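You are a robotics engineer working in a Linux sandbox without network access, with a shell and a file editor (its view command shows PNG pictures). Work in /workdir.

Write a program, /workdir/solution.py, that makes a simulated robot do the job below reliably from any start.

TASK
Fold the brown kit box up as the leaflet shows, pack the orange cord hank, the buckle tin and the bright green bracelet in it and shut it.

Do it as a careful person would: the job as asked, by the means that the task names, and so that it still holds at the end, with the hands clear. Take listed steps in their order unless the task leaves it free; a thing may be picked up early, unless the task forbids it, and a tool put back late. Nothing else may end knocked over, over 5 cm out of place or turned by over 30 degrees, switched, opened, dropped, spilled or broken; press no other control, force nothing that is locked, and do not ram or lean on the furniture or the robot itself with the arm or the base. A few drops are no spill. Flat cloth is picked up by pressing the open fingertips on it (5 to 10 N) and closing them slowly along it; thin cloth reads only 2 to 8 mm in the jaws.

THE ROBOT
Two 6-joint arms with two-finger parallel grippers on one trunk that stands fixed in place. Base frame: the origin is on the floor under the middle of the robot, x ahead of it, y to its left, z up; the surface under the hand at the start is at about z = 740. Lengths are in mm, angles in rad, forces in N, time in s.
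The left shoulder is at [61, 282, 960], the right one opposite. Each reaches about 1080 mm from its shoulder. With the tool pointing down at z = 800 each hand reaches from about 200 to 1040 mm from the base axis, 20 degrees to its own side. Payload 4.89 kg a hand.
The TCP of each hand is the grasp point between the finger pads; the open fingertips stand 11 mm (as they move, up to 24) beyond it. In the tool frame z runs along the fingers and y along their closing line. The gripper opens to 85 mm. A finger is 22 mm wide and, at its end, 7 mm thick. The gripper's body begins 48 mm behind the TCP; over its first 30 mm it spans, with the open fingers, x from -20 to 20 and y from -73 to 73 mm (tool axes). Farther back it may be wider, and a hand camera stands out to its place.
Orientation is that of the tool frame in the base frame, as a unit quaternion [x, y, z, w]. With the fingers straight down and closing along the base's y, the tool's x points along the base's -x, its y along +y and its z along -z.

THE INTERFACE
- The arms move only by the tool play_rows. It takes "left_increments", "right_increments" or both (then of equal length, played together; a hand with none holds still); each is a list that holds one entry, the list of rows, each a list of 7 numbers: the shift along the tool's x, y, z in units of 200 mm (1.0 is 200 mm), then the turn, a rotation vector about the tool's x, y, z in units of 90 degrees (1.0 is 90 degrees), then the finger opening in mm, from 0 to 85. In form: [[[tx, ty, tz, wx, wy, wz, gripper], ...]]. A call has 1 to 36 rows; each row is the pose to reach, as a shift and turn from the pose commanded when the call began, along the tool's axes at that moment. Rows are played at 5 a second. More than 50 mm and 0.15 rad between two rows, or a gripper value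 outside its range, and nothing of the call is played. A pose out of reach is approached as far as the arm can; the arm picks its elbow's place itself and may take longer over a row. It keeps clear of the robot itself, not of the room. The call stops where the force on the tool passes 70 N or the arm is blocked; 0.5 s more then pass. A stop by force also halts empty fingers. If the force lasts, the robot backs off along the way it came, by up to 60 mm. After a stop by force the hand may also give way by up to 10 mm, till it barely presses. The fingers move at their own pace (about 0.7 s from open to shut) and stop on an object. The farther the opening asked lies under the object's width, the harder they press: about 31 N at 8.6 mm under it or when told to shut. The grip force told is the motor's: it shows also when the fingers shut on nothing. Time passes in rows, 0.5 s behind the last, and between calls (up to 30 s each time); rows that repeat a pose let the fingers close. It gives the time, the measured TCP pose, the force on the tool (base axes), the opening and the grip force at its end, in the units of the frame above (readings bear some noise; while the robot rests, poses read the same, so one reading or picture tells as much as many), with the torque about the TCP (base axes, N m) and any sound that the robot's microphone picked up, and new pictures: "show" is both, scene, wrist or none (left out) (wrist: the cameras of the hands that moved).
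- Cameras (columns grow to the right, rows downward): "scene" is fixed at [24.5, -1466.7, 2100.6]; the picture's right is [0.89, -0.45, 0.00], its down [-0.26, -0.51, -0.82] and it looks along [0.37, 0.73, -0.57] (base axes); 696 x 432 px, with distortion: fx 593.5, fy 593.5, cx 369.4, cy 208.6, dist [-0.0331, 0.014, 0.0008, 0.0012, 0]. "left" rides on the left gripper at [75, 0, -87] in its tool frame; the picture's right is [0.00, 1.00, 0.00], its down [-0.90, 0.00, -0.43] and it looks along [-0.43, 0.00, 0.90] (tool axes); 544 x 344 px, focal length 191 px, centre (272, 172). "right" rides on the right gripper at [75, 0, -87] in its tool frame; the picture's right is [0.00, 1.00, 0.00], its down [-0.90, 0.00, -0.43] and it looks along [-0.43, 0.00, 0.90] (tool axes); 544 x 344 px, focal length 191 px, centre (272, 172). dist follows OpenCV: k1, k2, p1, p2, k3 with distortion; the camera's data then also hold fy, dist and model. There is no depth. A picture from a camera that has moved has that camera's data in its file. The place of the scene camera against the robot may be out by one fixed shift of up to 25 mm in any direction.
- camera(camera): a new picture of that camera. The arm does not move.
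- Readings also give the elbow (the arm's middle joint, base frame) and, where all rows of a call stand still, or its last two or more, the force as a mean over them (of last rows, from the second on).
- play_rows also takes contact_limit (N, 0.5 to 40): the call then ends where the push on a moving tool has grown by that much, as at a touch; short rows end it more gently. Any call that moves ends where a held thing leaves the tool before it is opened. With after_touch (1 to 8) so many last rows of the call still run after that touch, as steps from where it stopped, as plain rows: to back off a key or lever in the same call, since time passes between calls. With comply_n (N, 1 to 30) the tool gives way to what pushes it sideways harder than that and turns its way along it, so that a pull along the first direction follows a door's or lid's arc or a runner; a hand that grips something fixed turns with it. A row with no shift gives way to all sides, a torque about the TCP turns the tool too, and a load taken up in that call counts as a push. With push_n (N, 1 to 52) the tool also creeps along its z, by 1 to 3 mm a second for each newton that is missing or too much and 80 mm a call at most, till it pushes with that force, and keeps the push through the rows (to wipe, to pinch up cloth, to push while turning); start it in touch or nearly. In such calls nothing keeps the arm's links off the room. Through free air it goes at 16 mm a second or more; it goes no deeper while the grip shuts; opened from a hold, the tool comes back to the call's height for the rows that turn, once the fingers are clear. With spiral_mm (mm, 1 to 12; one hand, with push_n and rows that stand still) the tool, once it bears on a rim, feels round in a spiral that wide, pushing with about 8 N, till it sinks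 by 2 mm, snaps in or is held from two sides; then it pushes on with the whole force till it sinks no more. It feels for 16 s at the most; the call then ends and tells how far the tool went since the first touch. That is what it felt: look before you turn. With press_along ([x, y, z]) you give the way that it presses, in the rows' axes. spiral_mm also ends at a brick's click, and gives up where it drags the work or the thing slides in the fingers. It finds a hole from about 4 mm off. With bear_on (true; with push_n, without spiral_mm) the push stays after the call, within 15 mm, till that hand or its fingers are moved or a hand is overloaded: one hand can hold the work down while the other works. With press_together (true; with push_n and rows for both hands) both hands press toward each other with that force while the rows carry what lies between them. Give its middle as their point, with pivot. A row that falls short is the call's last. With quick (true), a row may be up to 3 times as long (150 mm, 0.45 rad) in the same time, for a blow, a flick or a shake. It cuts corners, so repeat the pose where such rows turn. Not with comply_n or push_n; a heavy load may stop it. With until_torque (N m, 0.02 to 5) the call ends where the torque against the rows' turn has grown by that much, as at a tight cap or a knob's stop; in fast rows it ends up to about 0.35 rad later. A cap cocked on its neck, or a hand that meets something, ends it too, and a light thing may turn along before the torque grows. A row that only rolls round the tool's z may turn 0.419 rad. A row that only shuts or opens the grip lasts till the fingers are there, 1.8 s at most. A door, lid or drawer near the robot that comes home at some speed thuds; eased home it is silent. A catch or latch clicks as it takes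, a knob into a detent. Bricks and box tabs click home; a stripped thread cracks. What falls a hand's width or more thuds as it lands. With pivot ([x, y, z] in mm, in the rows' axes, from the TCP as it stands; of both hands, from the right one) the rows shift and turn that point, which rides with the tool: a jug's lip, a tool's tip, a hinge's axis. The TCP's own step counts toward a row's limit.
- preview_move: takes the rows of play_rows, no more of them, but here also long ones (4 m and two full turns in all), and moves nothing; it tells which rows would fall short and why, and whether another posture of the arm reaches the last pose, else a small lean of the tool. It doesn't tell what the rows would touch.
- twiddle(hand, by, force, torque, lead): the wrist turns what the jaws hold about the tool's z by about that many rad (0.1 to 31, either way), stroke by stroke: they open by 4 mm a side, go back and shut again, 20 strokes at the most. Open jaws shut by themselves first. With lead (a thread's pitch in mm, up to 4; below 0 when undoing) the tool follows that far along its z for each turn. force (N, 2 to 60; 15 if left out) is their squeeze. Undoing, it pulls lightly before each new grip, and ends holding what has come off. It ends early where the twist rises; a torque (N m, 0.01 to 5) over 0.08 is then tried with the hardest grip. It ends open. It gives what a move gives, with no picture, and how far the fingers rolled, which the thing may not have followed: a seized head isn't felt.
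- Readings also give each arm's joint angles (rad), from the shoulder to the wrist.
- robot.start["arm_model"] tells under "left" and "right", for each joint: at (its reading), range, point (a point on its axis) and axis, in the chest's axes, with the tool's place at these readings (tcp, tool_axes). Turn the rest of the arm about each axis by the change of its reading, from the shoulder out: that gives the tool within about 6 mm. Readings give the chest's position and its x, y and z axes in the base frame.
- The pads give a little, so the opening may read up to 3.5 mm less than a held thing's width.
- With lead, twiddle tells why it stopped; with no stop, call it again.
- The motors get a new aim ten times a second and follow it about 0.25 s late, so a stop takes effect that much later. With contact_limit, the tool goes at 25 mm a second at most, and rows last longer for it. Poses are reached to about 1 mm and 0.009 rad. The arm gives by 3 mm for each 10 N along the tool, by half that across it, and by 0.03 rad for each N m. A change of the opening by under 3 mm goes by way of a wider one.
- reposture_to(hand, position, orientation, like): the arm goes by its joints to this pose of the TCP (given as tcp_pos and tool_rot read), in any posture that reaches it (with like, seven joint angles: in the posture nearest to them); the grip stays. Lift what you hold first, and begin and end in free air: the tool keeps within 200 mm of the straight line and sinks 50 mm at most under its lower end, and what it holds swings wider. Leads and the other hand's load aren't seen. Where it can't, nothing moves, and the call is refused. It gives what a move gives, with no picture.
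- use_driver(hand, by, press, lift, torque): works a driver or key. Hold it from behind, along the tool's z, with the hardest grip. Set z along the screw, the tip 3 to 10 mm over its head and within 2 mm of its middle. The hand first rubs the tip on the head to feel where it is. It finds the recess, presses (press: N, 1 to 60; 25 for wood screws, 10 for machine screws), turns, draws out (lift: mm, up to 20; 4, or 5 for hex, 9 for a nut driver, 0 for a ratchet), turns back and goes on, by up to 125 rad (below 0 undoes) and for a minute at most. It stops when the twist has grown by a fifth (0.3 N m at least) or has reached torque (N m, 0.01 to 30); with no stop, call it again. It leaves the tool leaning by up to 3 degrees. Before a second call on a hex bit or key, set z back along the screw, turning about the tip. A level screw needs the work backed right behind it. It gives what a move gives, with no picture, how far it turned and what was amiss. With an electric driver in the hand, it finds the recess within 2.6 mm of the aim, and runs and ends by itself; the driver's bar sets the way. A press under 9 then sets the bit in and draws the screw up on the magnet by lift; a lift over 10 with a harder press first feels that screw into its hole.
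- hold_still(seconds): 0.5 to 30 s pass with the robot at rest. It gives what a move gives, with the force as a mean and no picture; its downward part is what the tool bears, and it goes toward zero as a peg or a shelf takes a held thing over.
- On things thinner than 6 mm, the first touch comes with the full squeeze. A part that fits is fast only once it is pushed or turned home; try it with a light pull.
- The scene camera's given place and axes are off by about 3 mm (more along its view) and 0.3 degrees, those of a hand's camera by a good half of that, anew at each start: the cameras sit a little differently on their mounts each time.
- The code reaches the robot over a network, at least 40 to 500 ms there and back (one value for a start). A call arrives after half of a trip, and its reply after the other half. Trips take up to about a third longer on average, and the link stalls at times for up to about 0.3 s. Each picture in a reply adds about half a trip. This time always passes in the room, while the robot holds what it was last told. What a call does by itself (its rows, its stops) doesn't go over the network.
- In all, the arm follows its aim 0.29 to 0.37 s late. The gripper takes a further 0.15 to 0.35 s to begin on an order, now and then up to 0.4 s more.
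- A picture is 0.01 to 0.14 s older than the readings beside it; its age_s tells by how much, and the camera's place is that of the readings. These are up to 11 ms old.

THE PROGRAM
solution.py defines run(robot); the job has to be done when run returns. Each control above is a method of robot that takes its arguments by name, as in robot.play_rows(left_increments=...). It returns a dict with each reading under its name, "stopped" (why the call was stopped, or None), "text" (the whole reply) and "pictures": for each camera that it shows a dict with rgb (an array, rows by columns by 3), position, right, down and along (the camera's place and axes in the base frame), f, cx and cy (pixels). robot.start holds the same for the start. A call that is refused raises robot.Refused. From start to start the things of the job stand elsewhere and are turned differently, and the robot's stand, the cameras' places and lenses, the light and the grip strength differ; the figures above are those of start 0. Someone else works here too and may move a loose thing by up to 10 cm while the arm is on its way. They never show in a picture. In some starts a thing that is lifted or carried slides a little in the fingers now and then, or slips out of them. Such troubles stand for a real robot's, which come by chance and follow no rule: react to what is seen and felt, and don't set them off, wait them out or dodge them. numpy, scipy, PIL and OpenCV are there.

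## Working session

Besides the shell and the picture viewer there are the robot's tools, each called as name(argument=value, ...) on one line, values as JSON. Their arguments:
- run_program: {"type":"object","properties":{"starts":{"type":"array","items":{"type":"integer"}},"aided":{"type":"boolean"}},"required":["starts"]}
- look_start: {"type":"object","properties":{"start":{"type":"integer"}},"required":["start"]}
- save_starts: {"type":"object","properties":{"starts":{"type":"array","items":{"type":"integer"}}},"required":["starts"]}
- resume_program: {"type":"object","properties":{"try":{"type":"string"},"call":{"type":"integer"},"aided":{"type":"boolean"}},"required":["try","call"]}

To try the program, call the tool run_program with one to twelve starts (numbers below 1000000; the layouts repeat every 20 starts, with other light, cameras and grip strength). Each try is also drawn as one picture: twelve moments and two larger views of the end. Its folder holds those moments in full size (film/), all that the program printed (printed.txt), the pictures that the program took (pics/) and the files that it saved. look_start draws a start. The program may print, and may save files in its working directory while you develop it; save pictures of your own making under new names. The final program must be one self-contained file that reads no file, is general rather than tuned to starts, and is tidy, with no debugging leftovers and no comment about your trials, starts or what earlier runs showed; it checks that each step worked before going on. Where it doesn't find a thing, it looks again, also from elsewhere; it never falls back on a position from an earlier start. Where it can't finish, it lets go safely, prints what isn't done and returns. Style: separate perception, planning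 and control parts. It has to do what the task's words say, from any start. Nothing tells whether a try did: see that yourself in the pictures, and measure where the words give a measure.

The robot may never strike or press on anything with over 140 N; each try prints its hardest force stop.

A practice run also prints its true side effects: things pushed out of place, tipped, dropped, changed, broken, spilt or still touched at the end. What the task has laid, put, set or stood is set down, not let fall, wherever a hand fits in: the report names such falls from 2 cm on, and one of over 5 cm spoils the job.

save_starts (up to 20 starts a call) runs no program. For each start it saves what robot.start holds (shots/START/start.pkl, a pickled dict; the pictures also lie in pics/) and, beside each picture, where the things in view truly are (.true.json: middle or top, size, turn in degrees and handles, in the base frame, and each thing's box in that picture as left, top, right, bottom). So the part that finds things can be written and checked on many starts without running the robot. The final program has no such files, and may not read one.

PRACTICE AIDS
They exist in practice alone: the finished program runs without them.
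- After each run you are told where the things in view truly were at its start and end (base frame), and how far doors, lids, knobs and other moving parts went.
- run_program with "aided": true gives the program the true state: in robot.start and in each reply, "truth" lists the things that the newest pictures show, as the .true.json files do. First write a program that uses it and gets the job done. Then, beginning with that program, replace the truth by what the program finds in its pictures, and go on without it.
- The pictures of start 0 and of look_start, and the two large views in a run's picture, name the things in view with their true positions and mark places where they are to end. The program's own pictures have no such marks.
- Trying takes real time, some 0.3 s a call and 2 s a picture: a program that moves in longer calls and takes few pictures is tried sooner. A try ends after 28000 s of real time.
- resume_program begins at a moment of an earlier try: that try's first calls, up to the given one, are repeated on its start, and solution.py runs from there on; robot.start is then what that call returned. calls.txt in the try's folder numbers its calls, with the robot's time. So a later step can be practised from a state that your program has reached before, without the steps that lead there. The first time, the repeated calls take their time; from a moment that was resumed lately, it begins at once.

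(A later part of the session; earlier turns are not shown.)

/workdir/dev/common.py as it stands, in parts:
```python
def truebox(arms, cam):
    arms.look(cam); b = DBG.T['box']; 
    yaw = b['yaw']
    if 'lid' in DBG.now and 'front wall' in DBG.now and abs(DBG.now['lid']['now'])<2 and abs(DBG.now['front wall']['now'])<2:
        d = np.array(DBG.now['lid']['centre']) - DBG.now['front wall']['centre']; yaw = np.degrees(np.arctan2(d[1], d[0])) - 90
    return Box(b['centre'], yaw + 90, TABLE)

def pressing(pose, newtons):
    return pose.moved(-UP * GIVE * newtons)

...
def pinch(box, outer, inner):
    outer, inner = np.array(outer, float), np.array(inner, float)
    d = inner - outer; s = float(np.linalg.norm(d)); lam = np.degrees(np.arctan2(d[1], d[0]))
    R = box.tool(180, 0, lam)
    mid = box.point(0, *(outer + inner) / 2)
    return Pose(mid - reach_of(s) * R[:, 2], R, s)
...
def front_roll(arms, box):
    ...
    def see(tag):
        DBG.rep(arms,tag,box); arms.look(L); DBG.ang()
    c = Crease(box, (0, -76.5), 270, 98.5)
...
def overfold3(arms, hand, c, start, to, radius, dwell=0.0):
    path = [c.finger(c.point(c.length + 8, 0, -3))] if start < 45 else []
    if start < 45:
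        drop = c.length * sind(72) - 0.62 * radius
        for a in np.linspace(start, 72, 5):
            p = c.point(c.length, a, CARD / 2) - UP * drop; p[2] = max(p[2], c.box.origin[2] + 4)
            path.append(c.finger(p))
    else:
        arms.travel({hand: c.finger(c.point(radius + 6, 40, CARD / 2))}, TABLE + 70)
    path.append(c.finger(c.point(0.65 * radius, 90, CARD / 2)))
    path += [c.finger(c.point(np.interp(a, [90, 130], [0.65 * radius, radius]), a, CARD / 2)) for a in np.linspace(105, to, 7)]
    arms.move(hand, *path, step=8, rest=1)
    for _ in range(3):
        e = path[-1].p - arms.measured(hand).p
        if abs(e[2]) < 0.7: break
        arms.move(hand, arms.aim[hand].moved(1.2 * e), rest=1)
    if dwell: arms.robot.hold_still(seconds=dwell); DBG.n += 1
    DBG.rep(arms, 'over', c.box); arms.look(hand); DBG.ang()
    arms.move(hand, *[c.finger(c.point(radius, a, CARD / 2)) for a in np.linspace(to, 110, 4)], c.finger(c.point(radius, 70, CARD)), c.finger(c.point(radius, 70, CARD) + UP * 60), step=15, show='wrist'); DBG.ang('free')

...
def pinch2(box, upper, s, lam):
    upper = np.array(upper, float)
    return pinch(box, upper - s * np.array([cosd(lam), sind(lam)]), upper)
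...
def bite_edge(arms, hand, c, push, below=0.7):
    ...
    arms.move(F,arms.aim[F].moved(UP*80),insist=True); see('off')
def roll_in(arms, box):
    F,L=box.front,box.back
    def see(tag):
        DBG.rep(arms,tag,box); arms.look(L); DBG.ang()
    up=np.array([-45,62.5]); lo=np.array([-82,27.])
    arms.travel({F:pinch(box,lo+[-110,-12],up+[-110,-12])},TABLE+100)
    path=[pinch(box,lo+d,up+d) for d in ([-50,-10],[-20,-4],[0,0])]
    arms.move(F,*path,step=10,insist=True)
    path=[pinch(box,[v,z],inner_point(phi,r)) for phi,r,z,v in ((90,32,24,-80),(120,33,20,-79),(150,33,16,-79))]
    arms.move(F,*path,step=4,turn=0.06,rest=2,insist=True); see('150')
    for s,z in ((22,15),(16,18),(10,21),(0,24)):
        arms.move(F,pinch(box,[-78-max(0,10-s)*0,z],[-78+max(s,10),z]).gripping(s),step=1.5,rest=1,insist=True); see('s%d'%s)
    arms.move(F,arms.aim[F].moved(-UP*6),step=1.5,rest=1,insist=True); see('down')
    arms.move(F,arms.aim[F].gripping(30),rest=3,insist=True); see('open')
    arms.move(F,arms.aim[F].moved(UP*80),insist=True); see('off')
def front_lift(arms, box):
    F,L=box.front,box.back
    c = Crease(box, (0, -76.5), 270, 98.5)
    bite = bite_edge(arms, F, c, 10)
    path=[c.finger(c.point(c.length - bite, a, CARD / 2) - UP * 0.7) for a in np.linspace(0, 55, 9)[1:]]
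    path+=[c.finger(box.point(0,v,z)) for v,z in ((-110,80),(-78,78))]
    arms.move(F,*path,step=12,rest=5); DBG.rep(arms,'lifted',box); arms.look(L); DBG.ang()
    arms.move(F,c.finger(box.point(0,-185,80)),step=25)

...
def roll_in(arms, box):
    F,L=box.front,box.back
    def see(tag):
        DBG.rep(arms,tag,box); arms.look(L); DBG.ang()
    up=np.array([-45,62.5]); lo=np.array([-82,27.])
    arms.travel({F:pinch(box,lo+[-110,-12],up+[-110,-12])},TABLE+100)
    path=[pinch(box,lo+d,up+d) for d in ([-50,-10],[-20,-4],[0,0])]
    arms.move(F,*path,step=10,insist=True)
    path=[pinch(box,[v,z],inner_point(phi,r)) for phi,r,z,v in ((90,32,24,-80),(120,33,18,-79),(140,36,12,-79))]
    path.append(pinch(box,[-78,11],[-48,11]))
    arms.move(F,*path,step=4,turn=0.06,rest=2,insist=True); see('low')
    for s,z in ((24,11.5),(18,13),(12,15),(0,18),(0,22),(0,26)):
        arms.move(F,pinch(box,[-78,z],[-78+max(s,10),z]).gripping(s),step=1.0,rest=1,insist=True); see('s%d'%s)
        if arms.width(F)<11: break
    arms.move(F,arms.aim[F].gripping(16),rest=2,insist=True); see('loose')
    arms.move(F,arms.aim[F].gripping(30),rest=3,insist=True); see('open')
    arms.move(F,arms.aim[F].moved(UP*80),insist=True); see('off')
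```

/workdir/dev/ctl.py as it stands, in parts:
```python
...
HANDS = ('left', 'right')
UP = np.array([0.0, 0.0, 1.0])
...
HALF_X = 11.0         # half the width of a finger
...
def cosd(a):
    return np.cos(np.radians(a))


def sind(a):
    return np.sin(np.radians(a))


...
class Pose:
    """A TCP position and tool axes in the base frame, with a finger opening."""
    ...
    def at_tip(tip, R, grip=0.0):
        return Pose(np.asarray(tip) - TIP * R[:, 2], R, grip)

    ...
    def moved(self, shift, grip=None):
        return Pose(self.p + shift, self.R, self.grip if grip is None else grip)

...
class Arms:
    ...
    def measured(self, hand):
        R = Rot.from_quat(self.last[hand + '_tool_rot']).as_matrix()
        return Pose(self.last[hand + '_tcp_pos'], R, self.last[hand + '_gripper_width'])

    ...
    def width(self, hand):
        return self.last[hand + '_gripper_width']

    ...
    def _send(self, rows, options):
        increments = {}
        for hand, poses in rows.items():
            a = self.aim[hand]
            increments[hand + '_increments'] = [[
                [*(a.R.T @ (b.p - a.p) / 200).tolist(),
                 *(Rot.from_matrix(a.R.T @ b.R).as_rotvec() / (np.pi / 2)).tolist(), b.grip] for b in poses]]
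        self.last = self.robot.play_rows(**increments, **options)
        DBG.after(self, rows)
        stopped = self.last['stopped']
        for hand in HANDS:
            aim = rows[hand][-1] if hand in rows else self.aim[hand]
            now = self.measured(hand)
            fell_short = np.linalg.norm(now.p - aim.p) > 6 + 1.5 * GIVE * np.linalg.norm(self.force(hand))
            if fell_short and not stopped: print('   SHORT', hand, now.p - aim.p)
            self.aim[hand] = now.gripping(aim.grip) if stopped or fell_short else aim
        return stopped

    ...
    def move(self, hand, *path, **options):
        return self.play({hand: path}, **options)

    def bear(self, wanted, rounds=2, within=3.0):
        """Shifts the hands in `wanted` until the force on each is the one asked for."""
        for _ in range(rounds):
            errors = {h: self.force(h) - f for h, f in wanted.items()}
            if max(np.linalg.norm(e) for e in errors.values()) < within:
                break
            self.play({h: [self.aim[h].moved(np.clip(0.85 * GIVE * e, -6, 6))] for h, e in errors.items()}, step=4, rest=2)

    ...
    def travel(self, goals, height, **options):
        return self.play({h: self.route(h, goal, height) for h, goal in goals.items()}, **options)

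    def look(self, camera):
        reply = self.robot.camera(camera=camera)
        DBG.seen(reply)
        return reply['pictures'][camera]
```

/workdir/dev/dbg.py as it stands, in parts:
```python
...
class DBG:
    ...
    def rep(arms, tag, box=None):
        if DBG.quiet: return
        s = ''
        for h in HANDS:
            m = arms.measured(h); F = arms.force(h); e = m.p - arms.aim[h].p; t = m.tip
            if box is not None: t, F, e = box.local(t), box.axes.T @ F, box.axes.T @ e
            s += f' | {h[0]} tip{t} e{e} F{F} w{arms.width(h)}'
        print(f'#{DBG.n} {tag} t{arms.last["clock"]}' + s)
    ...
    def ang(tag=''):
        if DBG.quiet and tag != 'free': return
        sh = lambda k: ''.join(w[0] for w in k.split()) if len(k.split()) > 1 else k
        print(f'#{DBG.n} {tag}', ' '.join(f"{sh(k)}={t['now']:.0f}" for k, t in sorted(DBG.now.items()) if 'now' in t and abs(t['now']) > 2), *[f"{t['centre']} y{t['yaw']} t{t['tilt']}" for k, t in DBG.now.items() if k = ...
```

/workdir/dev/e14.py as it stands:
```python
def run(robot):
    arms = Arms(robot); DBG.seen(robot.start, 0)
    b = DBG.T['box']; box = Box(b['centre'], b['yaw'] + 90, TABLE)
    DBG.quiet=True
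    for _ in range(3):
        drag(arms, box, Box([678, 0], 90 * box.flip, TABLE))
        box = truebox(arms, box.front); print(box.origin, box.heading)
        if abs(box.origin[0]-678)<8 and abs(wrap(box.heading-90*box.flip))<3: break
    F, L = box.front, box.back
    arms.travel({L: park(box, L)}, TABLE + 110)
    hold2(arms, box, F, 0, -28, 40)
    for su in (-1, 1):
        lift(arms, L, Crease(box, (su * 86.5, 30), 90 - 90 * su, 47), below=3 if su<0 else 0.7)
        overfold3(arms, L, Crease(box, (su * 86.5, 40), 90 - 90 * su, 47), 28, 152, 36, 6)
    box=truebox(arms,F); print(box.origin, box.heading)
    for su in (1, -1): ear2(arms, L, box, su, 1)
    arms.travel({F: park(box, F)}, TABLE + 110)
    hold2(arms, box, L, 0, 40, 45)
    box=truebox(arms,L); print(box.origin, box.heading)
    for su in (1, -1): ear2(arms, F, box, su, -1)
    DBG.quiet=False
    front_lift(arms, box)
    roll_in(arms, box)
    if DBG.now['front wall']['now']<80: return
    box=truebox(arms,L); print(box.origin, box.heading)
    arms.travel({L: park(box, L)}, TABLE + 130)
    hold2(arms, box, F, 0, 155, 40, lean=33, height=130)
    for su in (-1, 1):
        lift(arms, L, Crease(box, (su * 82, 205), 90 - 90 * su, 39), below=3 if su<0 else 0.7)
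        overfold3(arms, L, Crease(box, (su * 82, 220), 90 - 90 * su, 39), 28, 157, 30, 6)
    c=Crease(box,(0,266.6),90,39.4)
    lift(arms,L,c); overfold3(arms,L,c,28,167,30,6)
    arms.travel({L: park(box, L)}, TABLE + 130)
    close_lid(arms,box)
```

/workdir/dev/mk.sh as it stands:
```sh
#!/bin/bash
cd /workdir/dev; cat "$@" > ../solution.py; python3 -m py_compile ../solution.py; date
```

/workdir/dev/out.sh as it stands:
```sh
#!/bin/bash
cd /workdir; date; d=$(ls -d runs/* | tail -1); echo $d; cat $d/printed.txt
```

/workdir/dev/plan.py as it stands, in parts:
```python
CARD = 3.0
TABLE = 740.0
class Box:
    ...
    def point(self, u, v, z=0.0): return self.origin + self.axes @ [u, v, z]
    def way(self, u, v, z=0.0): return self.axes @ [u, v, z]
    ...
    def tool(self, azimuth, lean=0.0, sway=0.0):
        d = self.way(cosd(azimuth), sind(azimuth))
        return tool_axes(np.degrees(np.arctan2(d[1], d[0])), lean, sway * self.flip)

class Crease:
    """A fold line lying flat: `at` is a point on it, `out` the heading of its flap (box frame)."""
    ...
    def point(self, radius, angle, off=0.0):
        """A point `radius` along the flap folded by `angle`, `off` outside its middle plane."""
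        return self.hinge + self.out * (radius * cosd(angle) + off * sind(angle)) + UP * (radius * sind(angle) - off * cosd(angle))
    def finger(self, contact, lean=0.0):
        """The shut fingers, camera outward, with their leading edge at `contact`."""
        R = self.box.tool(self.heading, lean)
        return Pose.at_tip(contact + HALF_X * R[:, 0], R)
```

```bash
cd /workdir; dev/out.sh | cut -c1-200 | sed -n 41,68p; grep -c . runs/021*/calls.txt; grep -i -E "click|sound" runs/021*/calls.txt runs/021*/printed.txt | head
```

```text
#99 lifted t272.0 | l tip[-114.5  204.3   27.3] e[-1.8 -0.7  0.2] F[-7.2  1.5  4.8] w0.0 | r tip[  1.7 164.    8.2] e[ 4.   0.4 21.5] F[ 3.3  1.1 38.5] w0.1
#99  iw=99 lbe=94 llw=58 ls=91 rbe=93 rs=92 wt=80 [677.0, 0.0, 742.0] y-1.0 t0
#100 free iw=99 lbe=94 llw=26 ls=91 rbe=93 rs=92 wt=80 [677.0, 0.0, 742.0] y-1.0 t0
#102 over t278.7 | l tip[-65.9 220.1  15. ] e[0.2 0.1 0.4] F[-3.6  0.6  2.4] w0.0 | r tip[  1.7 164.    8.2] e[ 4.   0.4 21.5] F[ 3.5  0.4 38.3] w0.1
#103  iw=99 lbe=94 llw=156 ls=91 rbe=93 rs=92 wt=80 [677.0, 0.0, 742.0] y-1.0 t0
#104 free iw=99 lbe=94 llw=92 ls=91 rbe=93 rs=92 wt=80 [677.0, 0.0, 742.0] y-1.0 t0
#106 table t296.9 | l tip[137.9 204.4  -0.2] e[ 1.9 -0.6  0.5] F[ 2.3 -0.1  3.2] w0.0 | r tip[  1.5 164.    8.2] e[ 3.9  0.4 21.5] F[ 3.4  1.2 39.1] w0.1
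#107 bite 6.0 t299.2 | l tip[131.7 204.7   0.1] e[ 5.4 -0.3  0.8] F[11.4 -0.2  0.8] w0.0 | r tip[  1.4 164.    8.2] e[ 3.8  0.4 21.5] F[ 1.9  0.5 39.1] w0.1
#108 bite 7.5 t300.8 | l tip[130.8 205.4   0.2] e[6.  0.4 0.9] F[12.8 -0.6  0.5] w0.0 | r tip[  0.9 164.    8.2] e[ 3.4  0.4 21.5] F[ 0.5 -0.1 39.6] w0.1
#109 lifted t303.6 | l tip[116.6 205.8  29.3] e[5.3 0.7 2.5] F[11.8  1.6  7. ] w0.0 | r tip[ -0.1 163.9   8.3] e[ 2.4  0.4 21.6] F[-1.6 -0.  39.5] w0.1
#109  iw=99 lbe=94 llw=92 ls=90 rbe=93 rlw=50 rs=92 wt=80 [677.0, 0.0, 742.0] y0.0 t0
#110 free iw=99 lbe=94 llw=92 ls=90 rbe=93 rlw=22 rs=92 wt=80 [677.0, 0.0, 742.0] y0.0 t0
#115 over t314.2 | l tip[ 65.9 220.3  15. ] e[ 0.5 -0.1  0. ] F[ 1.3 -1.1  2.2] w0.0 | r tip[ -0.2 163.9   8.3] e[ 2.3  0.4 21.6] F[-1.1 -0.1 39. ] w0.1
#116  iw=99 lbe=94 llw=92 ls=90 rbe=93 rlw=154 rs=92 wt=80 [677.0, 0.0, 742.0] y0.0 t0
#117 free iw=99 lbe=94 llw=92 ls=90 rbe=93 rlw=91 rs=92 wt=80 [677.0, 0.0, 742.0] y0.0 t0
#119 table t329.9 | l tip[  0.8 320.8  -0.1] e[ 0.8 -0.3  0.6] F[-0.6  1.5  2.8] w0.0 | r tip[ -0.2 163.9   8.3] e[ 2.3  0.4 21.6] F[-1.2 -2.1 39.1] w0.1
#120 bite 6.0 t332.3 | l tip[  0.9 317.4   0.2] e[0.9 5.9 0.9] F[-1.  18.1  3.5] w0.0 | r tip[ -0.1 163.7   8.3] e[ 2.4  0.2 21.6] F[-1.2 -1.1 39.8] w0.1
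#121 bite 4.8 t333.9 | l tip[  1.  317.3   0.1] e[1.  4.7 0.8] F[-0.3 15.6  3. ] w0.0 | r tip[ -0.1 163.6   8.3] e[ 2.4  0.1 21.6] F[-0.9 -1.7 39.7] w0.1
#122 lifted t336.7 | l tip[  0.8 298.3  29. ] e[ 0.8  0.9 -0.4] F[0.5 5.3 3.5] w0.0 | r tip[ -0.1 163.5   8.3] e[ 2.4  0.  21.6] F[-0.3 -1.7 40. ] w0.1
#122  iw=99 lbe=94 llw=92 ls=90 lf=62 rbe=93 rlw=91 rs=92 wt=80 [677.0, 0.0, 742.0] y0.0 t0
#123 free iw=99 lbe=94 llw=92 ls=90 lf=28 rbe=93 rlw=91 rs=92 wt=80 [677.0, 0.0, 742.0] y0.0 t0
#125 over t343.4 | l tip[  0.4 248.7   9.5] e[ 0.4 -0.  -0.2] F[0.6 2.2 2. ] w0.0 | r tip[ -0.1 163.5   8.3] e[ 2.4  0.  21.6] F[-1.8 -1.6 38.8] w0.1
#126  iw=99 lbe=94 llw=92 ls=90 lf=167 rbe=93 rlw=91 rs=92 wt=80 [677.0, 0.0, 742.0] y0.0 t0
#127 free iw=99 lbe=94 llw=92 ls=90 lf=99 rbe=93 rlw=91 rs=92 wt=80 [677.0, 0.0, 742.0] y0.0 t0
   >> 130  ['heard: click, click'] 
#131 hold t364.1 | l tip[-58.2 331.1 213.9] e[ 0.9  0.1 -2.1] F[0.1 0.  0.1] w0.0 | r tip[ -0.4 -66.5  55.8] e[ 1.3 -0.3  8.6] F[-0.7  0.7 19.7] w0.1
#132  fw=90 iw=98 lbe=94 lfe=90 ls=90 lf=99 rbe=93 rfe=90 rs=92 wt=81 [676.0, -1.0, 742.0] y0.0 t0
#135 bite 2.8 t372.4 | l tip[  1.2 279.    0.1] e[1.2 2.5 0.8] F[-0.4  6.6  4.7] w0.0 | r tip[ -0.3 -66.7  55.8] e[ 1.4 -0.5  8.6] F[-0.1  0.1 19.5] w0.1
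155
runs/021_start4/printed.txt:   >> 130  ['heard: click, click'] 
```

View /workdir/runs/021_start4/film.png

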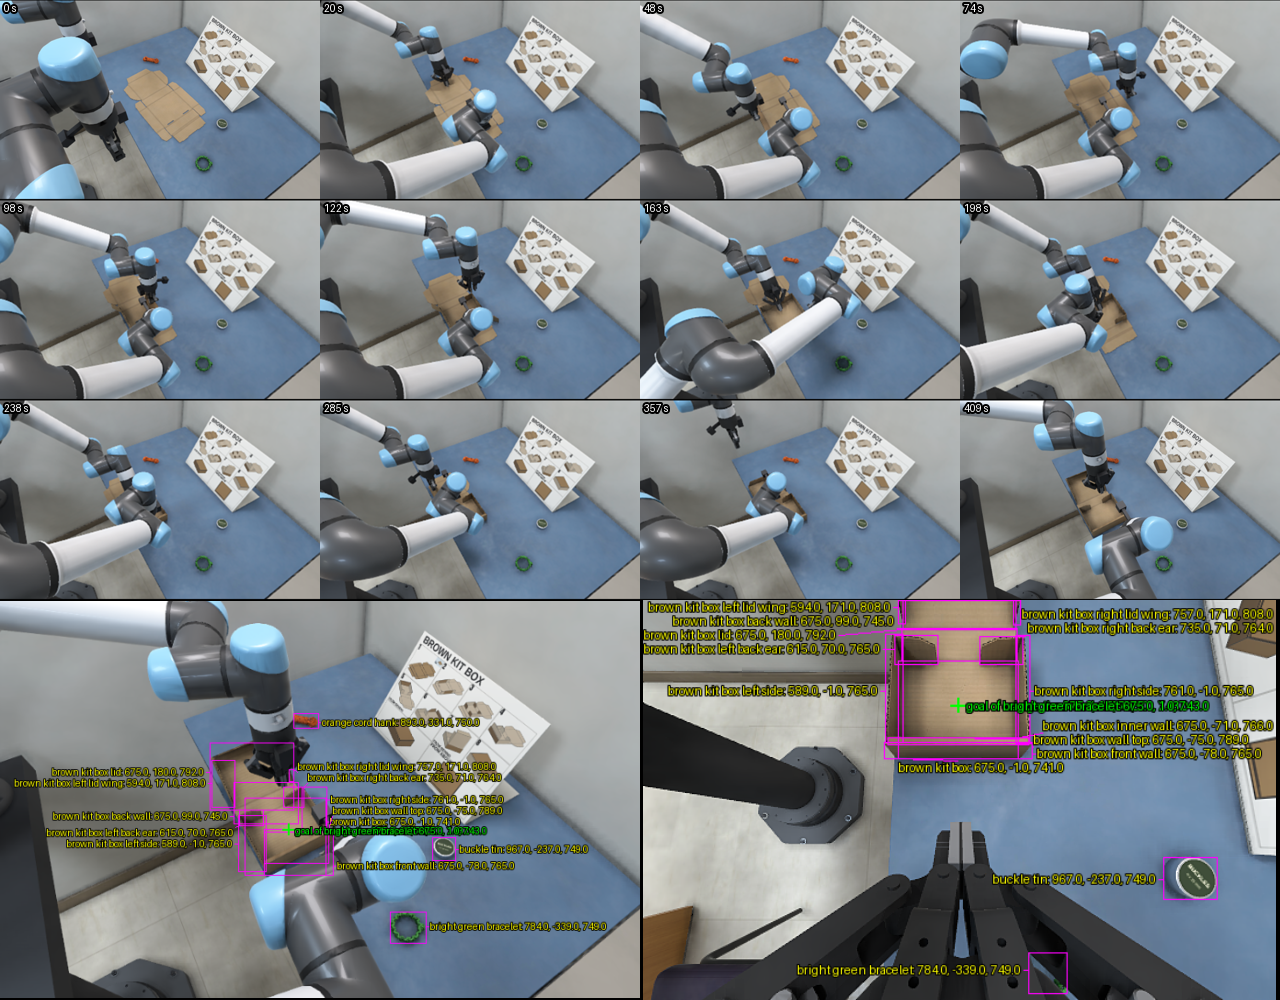

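```bash
cd /workdir/dev; python3 - <<'E'
s=open('ctl.py').read()
s=s.replace("        self.last = self.robot.play_rows(**increments, **options)","        if DBG.quiet: options = {k: v for k, v in options.items() if k != 'show'}\n        self.last = self.robot.play_rows(**increments, **options)")
open('ctl.py','w').write(s)
s=open('common.py').read()
s=s.replace("DBG.rep(arms, 'over', c.box); arms.look(hand); DBG.ang()","DBG.rep(arms, 'over', c.box); DBG.quiet or arms.look(hand); DBG.ang()")
s=s.replace("DBG.rep(arms,tag,box); arms.look(L); DBG.ang()","DBG.rep(arms,tag,box); DBG.quiet or arms.look(L); DBG.ang()")
s=s.replace("DBG.rep(arms,'lifted',box); arms.look(L); DBG.ang()","DBG.rep(arms,'lifted',box); DBG.quiet or arms.look(L); DBG.ang()")
s+='''
def lid_point(box, bw, lid, r, off=1.5):
    t = bw + lid
    return box.point(0, 76.5 + 47.2 * cosd(bw) + r * cosd(t) + off * sind(t), 1.5 + 47.2 * sind(bw) + r * sind(t) - off * cosd(t))
def close_lid(arms, box):
    F,L=box.front,box.back
    def see(tag):
        DBG.rep(arms,tag,box); arms.look(F); DBG.ang()
    R=box.tool(90,-45)
    p=Pose.at_tip(box.point(0,-72,50.5)+HALF_X*R[:,0],R)
    arms.travel({F:p.moved(UP*15)},TABLE+110)
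    arms.move(F,p.moved(UP*3),pressing(p,25),step=4,rest=2); arms.bear({F:UP*25}); see('seat')
    R=box.tool(90,-50)
    p=Pose.at_tip(box.point(0,-79,20)-HALF_X*R[:,0],R)
    arms.move(F,arms.aim[F].moved(UP*20),p.moved(UP*50+box.way(0,-25)),p.moved(box.way(0,-10)),step=15)
    arms.move(F,p,step=3,rest=1); see('stop')
    c=Crease(box,(0,76.5),90,191.6)
    R2=box.tool(90,-35)
    p2=Pose.at_tip(box.point(0,-76,50.5)+HALF_X*R2[:,0],R2)
    arms.move(F,p.moved(box.way(0,-10)),p.moved(UP*50+box.way(0,-25)),p2.moved(UP*15),step=15)
    arms.move(F,p2.moved(UP*3),pressing(p2,20),step=4,rest=2); arms.bear({F:UP*20}); see('hold')
    bite=bite_edge(arms,L,c,7)
    arms.move(L,*[c.finger(c.point(c.length-bite,a,CARD/2)-UP*0.7) for a in np.linspace(0,55,10)[1:]],step=15,rest=5); see('lift')
    arms.move(L,*[c.finger(c.point(c.length+8,a,CARD/2)) for a in (45,30,10)],step=25); see('free')
    a0=22
    path=[c.finger(c.point(c.length+12,a0,CARD/2)-UP*30)]
    path+=[c.finger(c.point(186,a,CARD/2)-UP*30) for a in np.linspace(a0,80,7)]
    path+=[c.finger(lid_point(box,bw,20,115)) for bw in (80,90)]
    arms.move(L,*path,step=15,rest=2); see('upright')
    for lid in (35,48,56,64,72,78,84,90):
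        st=arms.move(L,c.finger(lid_point(box,90,lid,116+lid/30)),step=10,contact_limit=10,rest=2); see('lid %d'%lid)
        if st: break
        if lid==64:
            arms.move(F,p2.moved(UP*3),p2.moved(UP*10+box.way(0,-20)),p.moved(UP*20+box.way(0,-15)),p.moved(box.way(0,-5)),p,step=10,rest=1); see('stop')
    arms.move(L,arms.aim[L].moved(-UP*4),step=2,rest=30); see('press')
    arms.move(L,arms.aim[L].moved(UP*7),step=3,rest=2); see('ease')
    arms.move(L,arms.aim[L].moved(UP*100),step=10,rest=2); see('off')
    arms.move(F,arms.aim[F].moved(box.way(0,-30)),arms.aim[F].moved(UP*120+box.way(0,-90)),step=15,rest=10); see('free')
    arms.robot.hold_still(seconds=20); see('later')
'''
open('common.py','w').write(s)
s=open('e14.py').read()
s=s.replace("    DBG.quiet=False\n","").replace("    if DBG.now['front wall']['now']<80: return\n    box=truebox(arms,L); print(box.origin, box.heading)\n","    box=truebox(arms,L); DBG.ang('locked')\n    if DBG.now['front wall']['now']<80: return\n")
s=s.replace("    close_lid(arms,box)","    box=truebox(arms,F); DBG.quiet=False\n    close_lid(arms,box)")
s=s.replace("Crease(box, (su * 82, 220), 90 - 90 * su, 39), 28, 157, 30, 6)","Crease(box, (su * 82, 220), 90 - 90 * su, 39), 28, 160, 30, 6)")
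s=s.replace("print(box.origin, box.heading)","pass")
open('e14.py','w').write(s)
s=open('dbg.py').read()
s=s.replace("if DBG.quiet and tag != 'free': return","if DBG.quiet and tag != 'locked': return")
open('dbg.py','w').write(s)
E
./mk.sh ctl.py dbg.py plan.py common.py e14.py
```

```text
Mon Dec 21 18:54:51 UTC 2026
```

run_program(starts=[4], aided=true)

```text
start 4: the program ran to its end; ended at 265 s after 82 calls; force stops 0; side effects: kit box is still touched; picture: runs/022_start4/film.png
truly, at the start (base frame, mm): brown kit box middle [810.0, -25.0, 741.0], turned 7.0 degrees; orange cord hank middle [893.0, 331.0, 750.0], turned -47.0 degrees; brown kit box inside top [809.0, -24.0, 743.0], turned 7.0 degrees; buckle tin middle [967.0, -237.0, 749.0], turned -52.0 degrees; bright green bracelet middle [784.0, -339.0, 749.0], turned -34.0 degrees; brown kit box left lid wing middle [686.0, 159.0, 741.0], turned to 0.0 degrees (shut 90.0, open 0.0); brown kit box left back ear middle [688.0, 60.0, 741.0], turned to 0.0 degrees (shut 90.0, open 0.0); brown kit box left side middle [700.0, -39.0, 741.0], turned to 0.0 degrees (shut 90.0, open 0.0); brown kit box lid middle [785.0, 168.0, 741.0], turned to 0.0 degrees (shut 90.0, open 0.0); brown kit box lid flap middle [774.0, 258.0, 741.0], turned to 0.0 degrees (shut 90.0, open 0.0); brown kit box back wall middle [797.0, 74.0, 741.0], turned to -0.0 degrees (shut 90.0, open 0.0); brown kit box left front ear middle [713.0, -141.0, 741.0], turned to -0.0 degrees (shut 90.0, open 0.0)
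truly, at the end (base frame, mm): brown kit box middle [681.0, -2.0, 741.0], turned 0.0 degrees; orange cord hank middle [893.0, 331.0, 750.0], turned -47.0 degrees; brown kit box inside top [681.0, 0.0, 743.0], turned 0.0 degrees; buckle tin middle [967.0, -237.0, 749.0], turned -52.0 degrees; bright green bracelet middle [784.0, -339.0, 749.0], turned -34.0 degrees; brown kit box back wall middle [681.0, 99.0, 741.0], turned to 0.3 degrees (shut 90.0, open 0.0); brown kit box right back ear middle [741.0, 69.0, 764.0], turned to 94.7 degrees (shut 90.0, open 0.0); brown kit box left back ear middle [620.0, 70.0, 765.0], turned to 93.2 degrees (shut 90.0, open 0.0); brown kit box inner wall middle [681.0, -100.0, 807.0], turned to 2.2 degrees (shut 90.0, open 0.0); brown kit box wall top middle [681.0, -107.0, 781.0], turned to 52.8 degrees (shut 90.0, open 0.0); brown kit box right side middle [767.0, -2.0, 765.0], turned to 91.6 degrees (shut 90.0, open 0.0); brown kit box left side middle [594.0, -2.0, 765.0], turned to 88.8 degrees (shut 90.0, open 0.0); brown kit box front wall middle [681.0, -93.0, 760.0], turned to 50.7 degrees (shut 90.0, open 0.0); brown kit box left front ear middle [623.0, -74.0, 766.0], turned to 91.0 degrees (shut 90.0, open 0.0); brown kit box right front ear middle [738.0, -73.0, 764.0], turned to 93.4 degrees (shut 90.0, open 0.0); brown kit box lid middle [681.0, 194.0, 742.0], turned to -0.2 degrees (shut 90.0, open 0.0)
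truly, parts that move: brown kit box left lid wing turns from 90 (shut) to 0 (open) degrees: 0 at the start, 0 to 0.3 on the way, 0.3 at the end; brown kit box left back ear turns from 90 (shut) to 0 (open) degrees: 0 at the start, -50.9 to 163.1 on the way, 93.2 at the end; brown kit box left side turns from 90 (shut) to 0 (open) degrees: 0 at the start, -0.4 to 152.4 on the way, 88.8 at the end; brown kit box lid turns from 90 (shut) to 0 (open) degrees: 0 at the start, -0.4 to 0.3 on the way, -0.2 at the end; brown kit box lid flap turns from 90 (shut) to 0 (open) degrees: 0 at the start, 0 to 0.3 on the way, 0.3 at the end; brown kit box back wall turns from 90 (shut) to 0 (open) degrees: -0 at the start, -0.4 to 0.4 on the way, 0.3 at the end; brown kit box left front ear turns from 90 (shut) to 0 (open) degrees: -0 at the start, -51 to 165 on the way, 91 at the end; brown kit box front wall turns from 90 (shut) to 0 (open) degrees: -0 at the start, -0.1 to 90.7 on the way, 50.7 at the end
   >> 54  [] stopped in row 10 (right hand): the held thing left the tool; the 
   >> 74  [] stopped in row 5 (right hand): the held thing left the tool; the c
   >> 78  [] stopped in row 3 (right hand): the held thing left the tool; the c
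#81 locked fw=51 iw=2 lbe=93 lfe=91 ls=89 rbe=95 rfe=93 rs=92 wt=53 [681.0, -2.0, 741.0] y0.0 t0
```

```bash
cd /workdir; dev/out.sh | cut -c1-200 | head -26
```

```text
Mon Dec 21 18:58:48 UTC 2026
runs/022_start4
   >> 54  [] stopped in row 10 (right hand): the held thing left the tool; the 
   >> 74  [] stopped in row 5 (right hand): the held thing left the tool; the c
   >> 78  [] stopped in row 3 (right hand): the held thing left the tool; the c
#81 locked fw=51 iw=2 lbe=93 lfe=91 ls=89 rbe=95 rfe=93 rs=92 wt=53 [681.0, -2.0, 741.0] y0.0 t0
```

```bash
cd /workdir; ls runs | tail -3; ls runs/022*/film runs/022*/pics; tail -n 24 runs/022*/calls.txt
```

```text
020_start4
021_start4
022_start4
runs/022_start4/film:
00_0s.png
01_20s.png
02_33s.png
03_56s.png
04_81s.png
05_97s.png
06_121s.png
07_137s.png
08_171s.png
09_209s.png
10_237s.png
11_265s.png

runs/022_start4/pics:
000_left.json
000_left.png
000_right.json
000_right.png
000_scene.json
000_scene.png
008_right.json
008_right.png
015_right.json
015_right.png
048_right.json
048_right.png
070_left.json
070_left.png
110_left.json
110_left.png
59 187.1 s play_rows
60 190.8 s play_rows
61 196.0 s play_rows
62 198.2 s play_rows
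63 200.9 s play_rows
64 202.7 s play_rows
65 204.7 s play_rows
66 209.2 s play_rows
67 211.1 s play_rows
68 215.2 s play_rows
69 219.5 s play_rows
70 223.5 s play_rows
71 230.2 s play_rows
72 236.8 s play_rows
73 243.4 s play_rows
74 250.1 s play_rows
75 252.0 s play_rows
76 253.0 s play_rows
77 254.8 s play_rows
78 261.1 s play_rows
79 262.3 s play_rows
80 263.6 s play_rows
81 264.8 s play_rows
82 265.0 s camera
```

View /workdir/runs/022_start4/film.png

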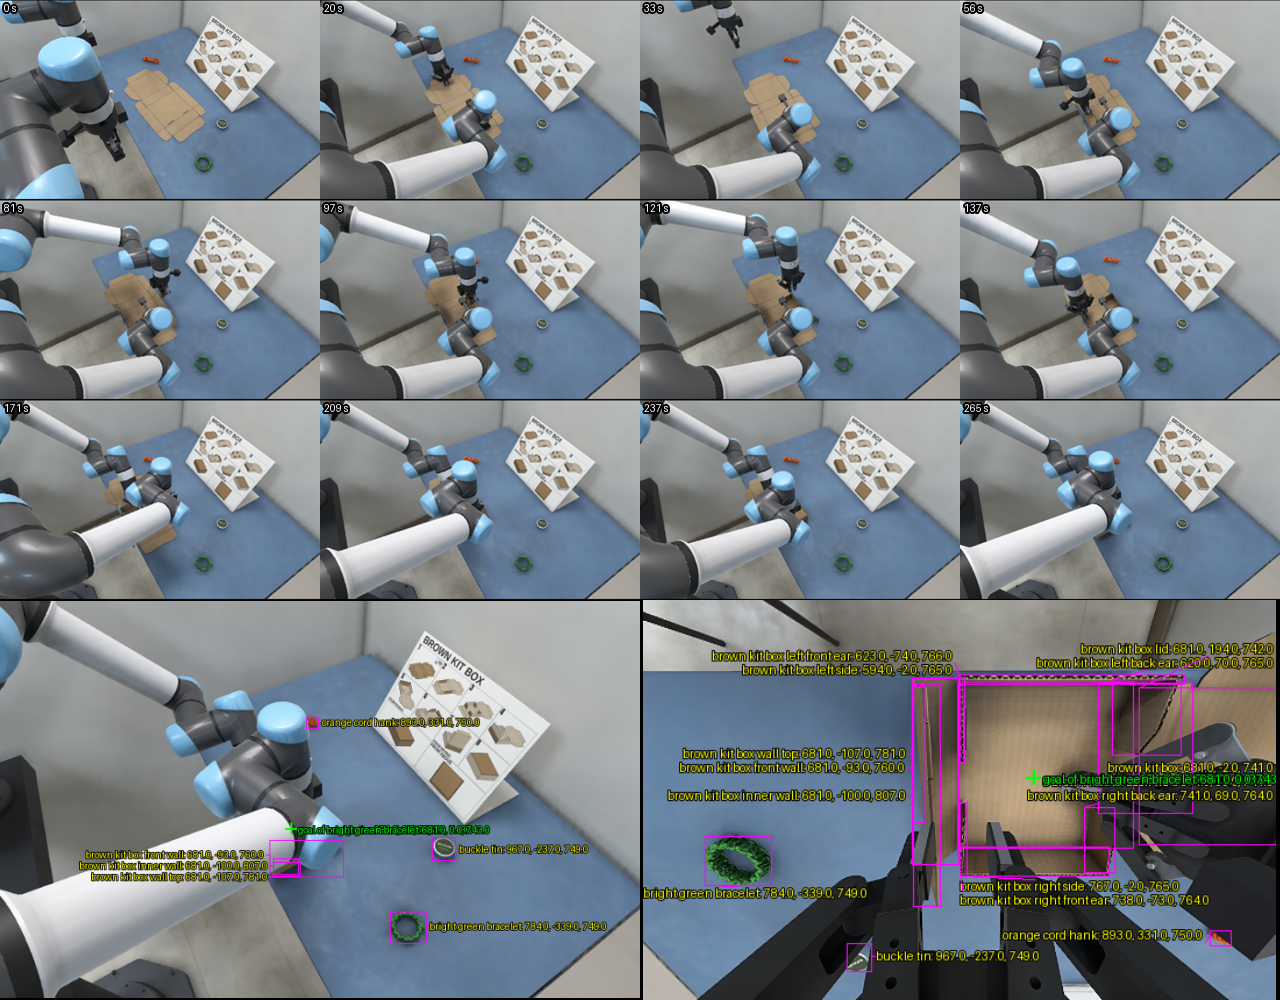

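```bash
cd /workdir/dev; python3 - <<'E'
s=open('common.py').read()
i=s.rindex("def roll_in")
head,tail=s[:i],s[i:]
tail=tail.replace("""    arms.travel({F:pinch(box,lo+[-110,-12],up+[-110,-12])},TABLE+100)
    path=[pinch(box,lo+d,up+d) for d in ([-50,-10],[-20,-4],[0,0])]
""","""    arms.travel({F:pinch2(box,(-190,30),22,44)},TABLE+80)
    path=[pinch2(box,(-140,40),30,44)]+[pinch(box,lo+d,up+d) for d in ([-50,-10],[-20,-4],[0,0])]
""")
tail=tail.replace("see('low')","see('low'); print('width',arms.width(F))")
s=head+tail
s=s.replace("arms.move(F,*path,step=12,rest=5); DBG.rep(arms,'lifted',box)","arms.move(F,*path,step=12,rest=12); DBG.rep(arms,'lifted',box)")
open('common.py','w').write(s)
E
./mk.sh ctl.py dbg.py plan.py common.py e14.py
```

```text
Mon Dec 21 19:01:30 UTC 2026
```

run_program(starts=[4], aided=true)

```text
start 4: the program ran to its end; ended at 240 s after 79 calls; force stops 0; side effects: kit box is still touched; picture: runs/023_start4/film.png
truly, at the start (base frame, mm): brown kit box middle [810.0, -25.0, 741.0], turned 7.0 degrees; orange cord hank middle [893.0, 331.0, 750.0], turned -47.0 degrees; brown kit box inside top [809.0, -24.0, 743.0], turned 7.0 degrees; buckle tin middle [967.0, -237.0, 749.0], turned -52.0 degrees; bright green bracelet middle [784.0, -339.0, 749.0], turned -34.0 degrees; brown kit box left lid wing middle [686.0, 159.0, 741.0], turned to 0.0 degrees (shut 90.0, open 0.0); brown kit box left back ear middle [688.0, 60.0, 741.0], turned to 0.0 degrees (shut 90.0, open 0.0); brown kit box left side middle [700.0, -39.0, 741.0], turned to 0.0 degrees (shut 90.0, open 0.0); brown kit box lid middle [785.0, 168.0, 741.0], turned to 0.0 degrees (shut 90.0, open 0.0); brown kit box lid flap middle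 [774.0, 258.0, 741.0], turned to 0.0 degrees (shut 90.0, open 0.0); brown kit box back wall middle [797.0, 74.0, 741.0], turned to -0.0 degrees (shut 90.0, open 0.0); brown kit box left front ear middle [713.0, -141.0, 741.0], turned to -0.0 degrees (shut 90.0, open 0.0)
truly, at the end (base frame, mm): brown kit box middle [680.0, -2.0, 741.0], turned 0.0 degrees; orange cord hank middle [893.0, 331.0, 750.0], turned -47.0 degrees; brown kit box inside top [680.0, 0.0, 743.0], turned 0.0 degrees; buckle tin middle [967.0, -237.0, 749.0], turned -52.0 degrees; bright green bracelet middle [784.0, -339.0, 749.0], turned -34.0 degrees; brown kit box back wall middle [680.0, 98.0, 741.0], turned to 0.4 degrees (shut 90.0, open 0.0); brown kit box left back ear middle [619.0, 70.0, 766.0], turned to 92.9 degrees (shut 90.0, open 0.0); brown kit box right back ear middle [740.0, 70.0, 764.0], turned to 92.6 degrees (shut 90.0, open 0.0); brown kit box left side middle [593.0, -2.0, 765.0], turned to 87.2 degrees (shut 90.0, open 0.0); brown kit box right side middle [766.0, -2.0, 765.0], turned to 91.9 degrees (shut 90.0, open 0.0); brown kit box left front ear middle [622.0, -73.0, 766.0], turned to 93.9 degrees (shut 90.0, open 0.0); brown kit box right front ear middle [737.0, -72.0, 764.0], turned to 95.4 degrees (shut 90.0, open 0.0); brown kit box front wall middle [680.0, -102.0, 742.0], turned to 1.1 degrees (shut 90.0, open 0.0); brown kit box wall top middle [680.0, -129.0, 742.0], turned to -0.8 degrees (shut 90.0, open 0.0); brown kit box inner wall middle [680.0, -156.0, 742.0], turned to -0.8 degrees (shut 90.0, open 0.0); brown kit box lid middle [680.0, 193.0, 742.0], turned to -0.3 degrees (shut 90.0, open 0.0)
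truly, parts that move: brown kit box left lid wing turns from 90 (shut) to 0 (open) degrees: 0 at the start, 0 to 0.3 on the way, 0.3 at the end; brown kit box left back ear turns from 90 (shut) to 0 (open) degrees: 0 at the start, -53.6 to 162.7 on the way, 92.9 at the end; brown kit box left side turns from 90 (shut) to 0 (open) degrees: 0 at the start, -0.4 to 153.2 on the way, 87.2 at the end; brown kit box lid turns from 90 (shut) to 0 (open) degrees: 0 at the start, -0.3 to 0.2 on the way, -0.3 at the end; brown kit box lid flap turns from 90 (shut) to 0 (open) degrees: 0 at the start, 0 to 0.3 on the way, 0.3 at the end; brown kit box back wall turns from 90 (shut) to 0 (open) degrees: -0 at the start, -0.3 to 0.4 on the way, 0.4 at the end; brown kit box left front ear turns from 90 (shut) to 0 (open) degrees: -0 at the start, -53.7 to 164 on the way, 93.9 at the end; brown kit box front wall turns from 90 (shut) to 0 (open) degrees: -0 at the start, -0.1 to 1.1 on the way, 1.1 at the end
   >> 39  [] stopped in row 3 (left hand): the held thing left the tool; the co
   >> 56  [] stopped in row 3 (right hand): the held thing left the tool; the c
width 29.5
#78 locked lbe=93 lfe=94 ls=87 rbe=93 rfe=95 rs=92 [680.0, -2.0, 741.0] y0.0 t0
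```

```bash
cd /workdir; dev/out.sh | cut -c1-200 | head -26
```

```text
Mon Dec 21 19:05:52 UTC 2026
runs/023_start4
   >> 39  [] stopped in row 3 (left hand): the held thing left the tool; the co
   >> 56  [] stopped in row 3 (right hand): the held thing left the tool; the c
width 29.5
#78 locked lbe=93 lfe=94 ls=87 rbe=93 rfe=95 rs=92 [680.0, -2.0, 741.0] y0.0 t0
```

```bash
cd /workdir/dev; python3 - <<'E'
s=open('ctl.py').read()
s=s.replace("""        stopped = self.last['stopped']
""","""        stopped = self.last['stopped']
        if stopped:
            was = {h: self.measured(h).p for h in HANDS}
            self.last = self.robot.hold_still(seconds=0.8); DBG.n += 1
            print('      settled by', *[self.measured(h).p - was[h] for h in HANDS])
""")
open('ctl.py','w').write(s)
s=open('e14.py').read()
s=s.replace("    front_lift(arms, box)\n","    DBG.quiet=False; front_lift(arms, box); arms.look(L); DBG.ang('rest'); DBG.quiet=True\n")
open('e14.py','w').write(s)
E
./mk.sh ctl.py dbg.py plan.py common.py e14.py
```

```text
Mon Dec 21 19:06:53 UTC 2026
```

run_program(starts=[4], aided=true)

```text
start 4: the program ran to its end; ended at 443 s after 155 calls; force stops 0; side effects: none; picture: runs/024_start4/film.png
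truly, at the start (base frame, mm): brown kit box middle [810.0, -25.0, 741.0], turned 7.0 degrees; orange cord hank middle [893.0, 331.0, 750.0], turned -47.0 degrees; brown kit box inside top [809.0, -24.0, 743.0], turned 7.0 degrees; buckle tin middle [967.0, -237.0, 749.0], turned -52.0 degrees; bright green bracelet middle [784.0, -339.0, 749.0], turned -34.0 degrees; brown kit box left lid wing middle [686.0, 159.0, 741.0], turned to 0.0 degrees (shut 90.0, open 0.0); brown kit box left back ear middle [688.0, 60.0, 741.0], turned to 0.0 degrees (shut 90.0, open 0.0); brown kit box left side middle [700.0, -39.0, 741.0], turned to 0.0 degrees (shut 90.0, open 0.0); brown kit box lid middle [785.0, 168.0, 741.0], turned to 0.0 degrees (shut 90.0, open 0.0); brown kit box lid flap middle [774.0, 258.0, 741.0], turned to 0.0 degrees (shut 90.0, open 0.0); brown kit box back wall middle [797.0, 74.0, 741.0], turned to -0.0 degrees (shut 90.0, open 0.0); brown kit box left front ear middle [713.0, -141.0, 741.0], turned to -0.0 degrees (shut 90.0, open 0.0)
truly, at the end (base frame, mm): brown kit box middle [676.0, -27.0, 741.0], turned 0.0 degrees; orange cord hank middle [893.0, 331.0, 750.0], turned -47.0 degrees; brown kit box inside top [676.0, -25.0, 743.0], turned 0.0 degrees; buckle tin middle [967.0, -237.0, 749.0], turned -52.0 degrees; bright green bracelet middle [784.0, -339.0, 749.0], turned -34.0 degrees; brown kit box wall top middle [677.0, -101.0, 789.0], turned to 90.6 degrees (shut 90.0, open 0.0); brown kit box front wall middle [677.0, -104.0, 765.0], turned to 89.4 degrees (shut 90.0, open 0.0); brown kit box inner wall middle [677.0, -97.0, 765.0], turned to 88.6 degrees (shut 90.0, open 0.0); brown kit box right side middle [763.0, -27.0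, 765.0], turned to 90.9 degrees (shut 90.0, open 0.0); brown kit box right back ear middle [736.0, 44.0, 765.0], turned to 95.0 degrees (shut 90.0, open 0.0); brown kit box left side middle [590.0, -27.0, 765.0], turned to 90.4 degrees (shut 90.0, open 0.0); brown kit box left back ear middle [616.0, 44.0, 765.0], turned to 93.6 degrees (shut 90.0, open 0.0); brown kit box back wall middle [676.0, 73.0, 743.0], turned to 4.6 degrees (shut 90.0, open 0.0); brown kit box right lid wing middle [756.0, 153.0, 798.0], turned to 95.3 degrees (shut 90.0, open 0.0); brown kit box left lid wing middle [595.0, 152.0, 798.0], turned to 94.2 degrees (shut 90.0, open 0.0); brown kit box lid middle [676.0, 159.0, 781.0], turned to 25.2 degrees (shut 90.0, open 0.0)
truly, parts that move: brown kit box left lid wing turns from 90 (shut) to 0 (open) degrees: 0 at the start, -0.2 to 159.5 on the way, 94.2 at the end; brown kit box left back ear turns from 90 (shut) to 0 (open) degrees: 0 at the start, -53.6 to 164.3 on the way, 93.6 at the end; brown kit box left side turns from 90 (shut) to 0 (open) degrees: 0 at the start, -0.4 to 153.2 on the way, 90.4 at the end; brown kit box lid turns from 90 (shut) to 0 (open) degrees: 0 at the start, -0.2 to 36.4 on the way, 25.2 at the end; brown kit box lid flap turns from 90 (shut) to 0 (open) degrees: 0 at the start, 0 to 167.7 on the way, 99.1 at the end; brown kit box back wall turns from 90 (shut) to 0 (open) degrees: -0 at the start, -2 to 4.6 on the way, 4.6 at the end; brown kit box left front ear turns from 90 (shut) to 0 (open) degrees: -0 at the start, -53.7 to 164.1 on the way, 89.6 at the end; brown kit box front wall turns from 90 (shut) to 0 (open) degrees: -0 at the start, -0 to 90.7 on the way, 89.4 at the end
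0, -7.0, 741.0] y-1.0 t0
#135 lid 35 t393.4 | l tip[  0.3  20.8 144. ] e[ 0.4 -0.7 -1.5] F[-0.2 -0.1 -0.2] w0.0 | r tip[ -0.4 -68.8  55.9] e[ 1.1 -1.7  9.2] F[ 0.2 -6.8 19. ] w0.0
#136  bw=3 fw=91 iw=96 lbe=94 lfe=91 ls=90 lid=31 rbe=95 rfe=91 rs=91 wt=83 [677.0, -7.0, 741.0] y-1.0 t0
#137 lid 48 t396.0 | l tip[  0.7   0.1 126.9] e[ 0.8 -1.  -1.6] F[-0.1 -0.  -0. ] w0.0 | r tip[ -0.5 -68.6  55.9] e[ 1.  -1.5  9.2] F[ 0.  -6.2 18.9] w0.0
#138  bw=3 fw=91 iw=96 lbe=94 lfe=91 ls=90 lid=31 rbe=95 rfe=91 rs=91 wt=83 [677.0, -7.0, 741.0] y-1.0 t0
#139 lid 56 t398.4 | l tip[  0.5  -9.4 114. ] e[ 0.6 -0.  -1.9] F[-0.1 -0.1  0. ] w0.0 | r tip[ -0.5 -68.5  56. ] e[ 1.  -1.4  9.2] F[ 0.5 -5.8 19.1] w0.0
#140  bw=3 fw=91 iw=96 lbe=94 lfe=91 ls=90 lid=31 rbe=95 rfe=91 rs=91 wt=83 [677.0, -7.0, 741.0] y-1.0 t0
   >> 141  [] stopped in row 3 (left hand): the force on the tool changed by as 
      settled by [-0.1  0.1  0. ] [ 0.  -0.1  0. ]
#143 lid 64 t403.0 | l tip[  1.1 -16.6 108.7] e[-0.5 -0.1 -0.3] F[ 0.5 -0.5 -0.5] w0.0 | r tip[ -0.4 -67.6  56. ] e[ 1.2 -0.6  9.1] F[-4.2  0.1 21.4] w0.0
#144  bw=3 fw=90 iw=90 lbe=94 lfe=90 ls=90 lid=31 rbe=95 rfe=90 rs=91 wt=89 [677.0, -6.0, 741.0] y-1.0 t0
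#145 press t410.5 | l tip[  1.6 -17.2 108. ] e[ 0.  -0.5  3. ] F[-0.1  0.   5.6] w0.0 | r tip[ -0.2 -67.5  55.9] e[ 1.4 -0.5  9. ] F[-3.5 -0.7 21. ] w0.0
#146  bw=3 fw=90 iw=89 lbe=94 lfe=90 ls=90 lid=31 rbe=95 rfe=90 rs=91 wt=90 [678.0, -6.0, 741.0] y0.0 t0
#147 ease t412.6 | l tip[  0.8 -16.9 111.8] e[-0.8 -0.4 -0.2] F[-0.1  0.3 -0. ] w0.0 | r tip[ -0.1 -67.5  55.9] e[ 1.5 -0.5  9. ] F[-3.5 -0.5 21.1] w0.0
#148  bw=3 fw=90 iw=89 lbe=94 lfe=90 ls=90 lid=31 rbe=95 rfe=90 rs=91 wt=90 [678.0, -6.0, 741.0] y0.0 t0
#149 off t416.1 | l tip[  1.2 -17.2 210.9] e[-0.4 -0.7 -1.1] F[-0.   0.1  0.2] w0.0 | r tip[ -0.  -67.5  55.9] e[ 1.6 -0.5  9. ] F[-3.1 -0.4 21.3] w0.0
#150  bw=3 fw=90 iw=89 lbe=94 lfe=90 ls=90 lid=31 rbe=95 rfe=90 rs=91 wt=90 [678.0, -6.0, 741.0] y0.0 t0
#151 free t421.4 | l tip[  1.7 -17.2 210.4] e[ 0.1 -0.7 -1.6] F[ 0.  -0.1 -0. ] w0.0 | r tip[  -0.7 -156.8  165.8] e[ 1.   0.3 -1. ] F[-0.  -0.  -0.1] w0.0
#152  bw=5 fw=89 iw=89 lbe=94 lfe=90 ls=90 rbe=95 rfe=90 rlw=95 rs=91 wt=91 [676.0, -27.0, 741.0] y0.0 t0
#152 later t421.4 | l tip[  1.7 -17.2 210.4] e[ 0.1 -0.7 -1.6] F[ 0.  -0.1 -0. ] w0.0 | r tip[  -0.7 -156.8  165.8] e[ 1.   0.3 -1. ] F[-0.  -0.  -0.1] w0.0
#153  bw=5 fw=89 iw=89 lbe=94 lfe=90 ls=90 rbe=95 rfe=90 rlw=95 rs=91 wt=91 [676.0, -27.0, 741.0] y0.0 t0
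```

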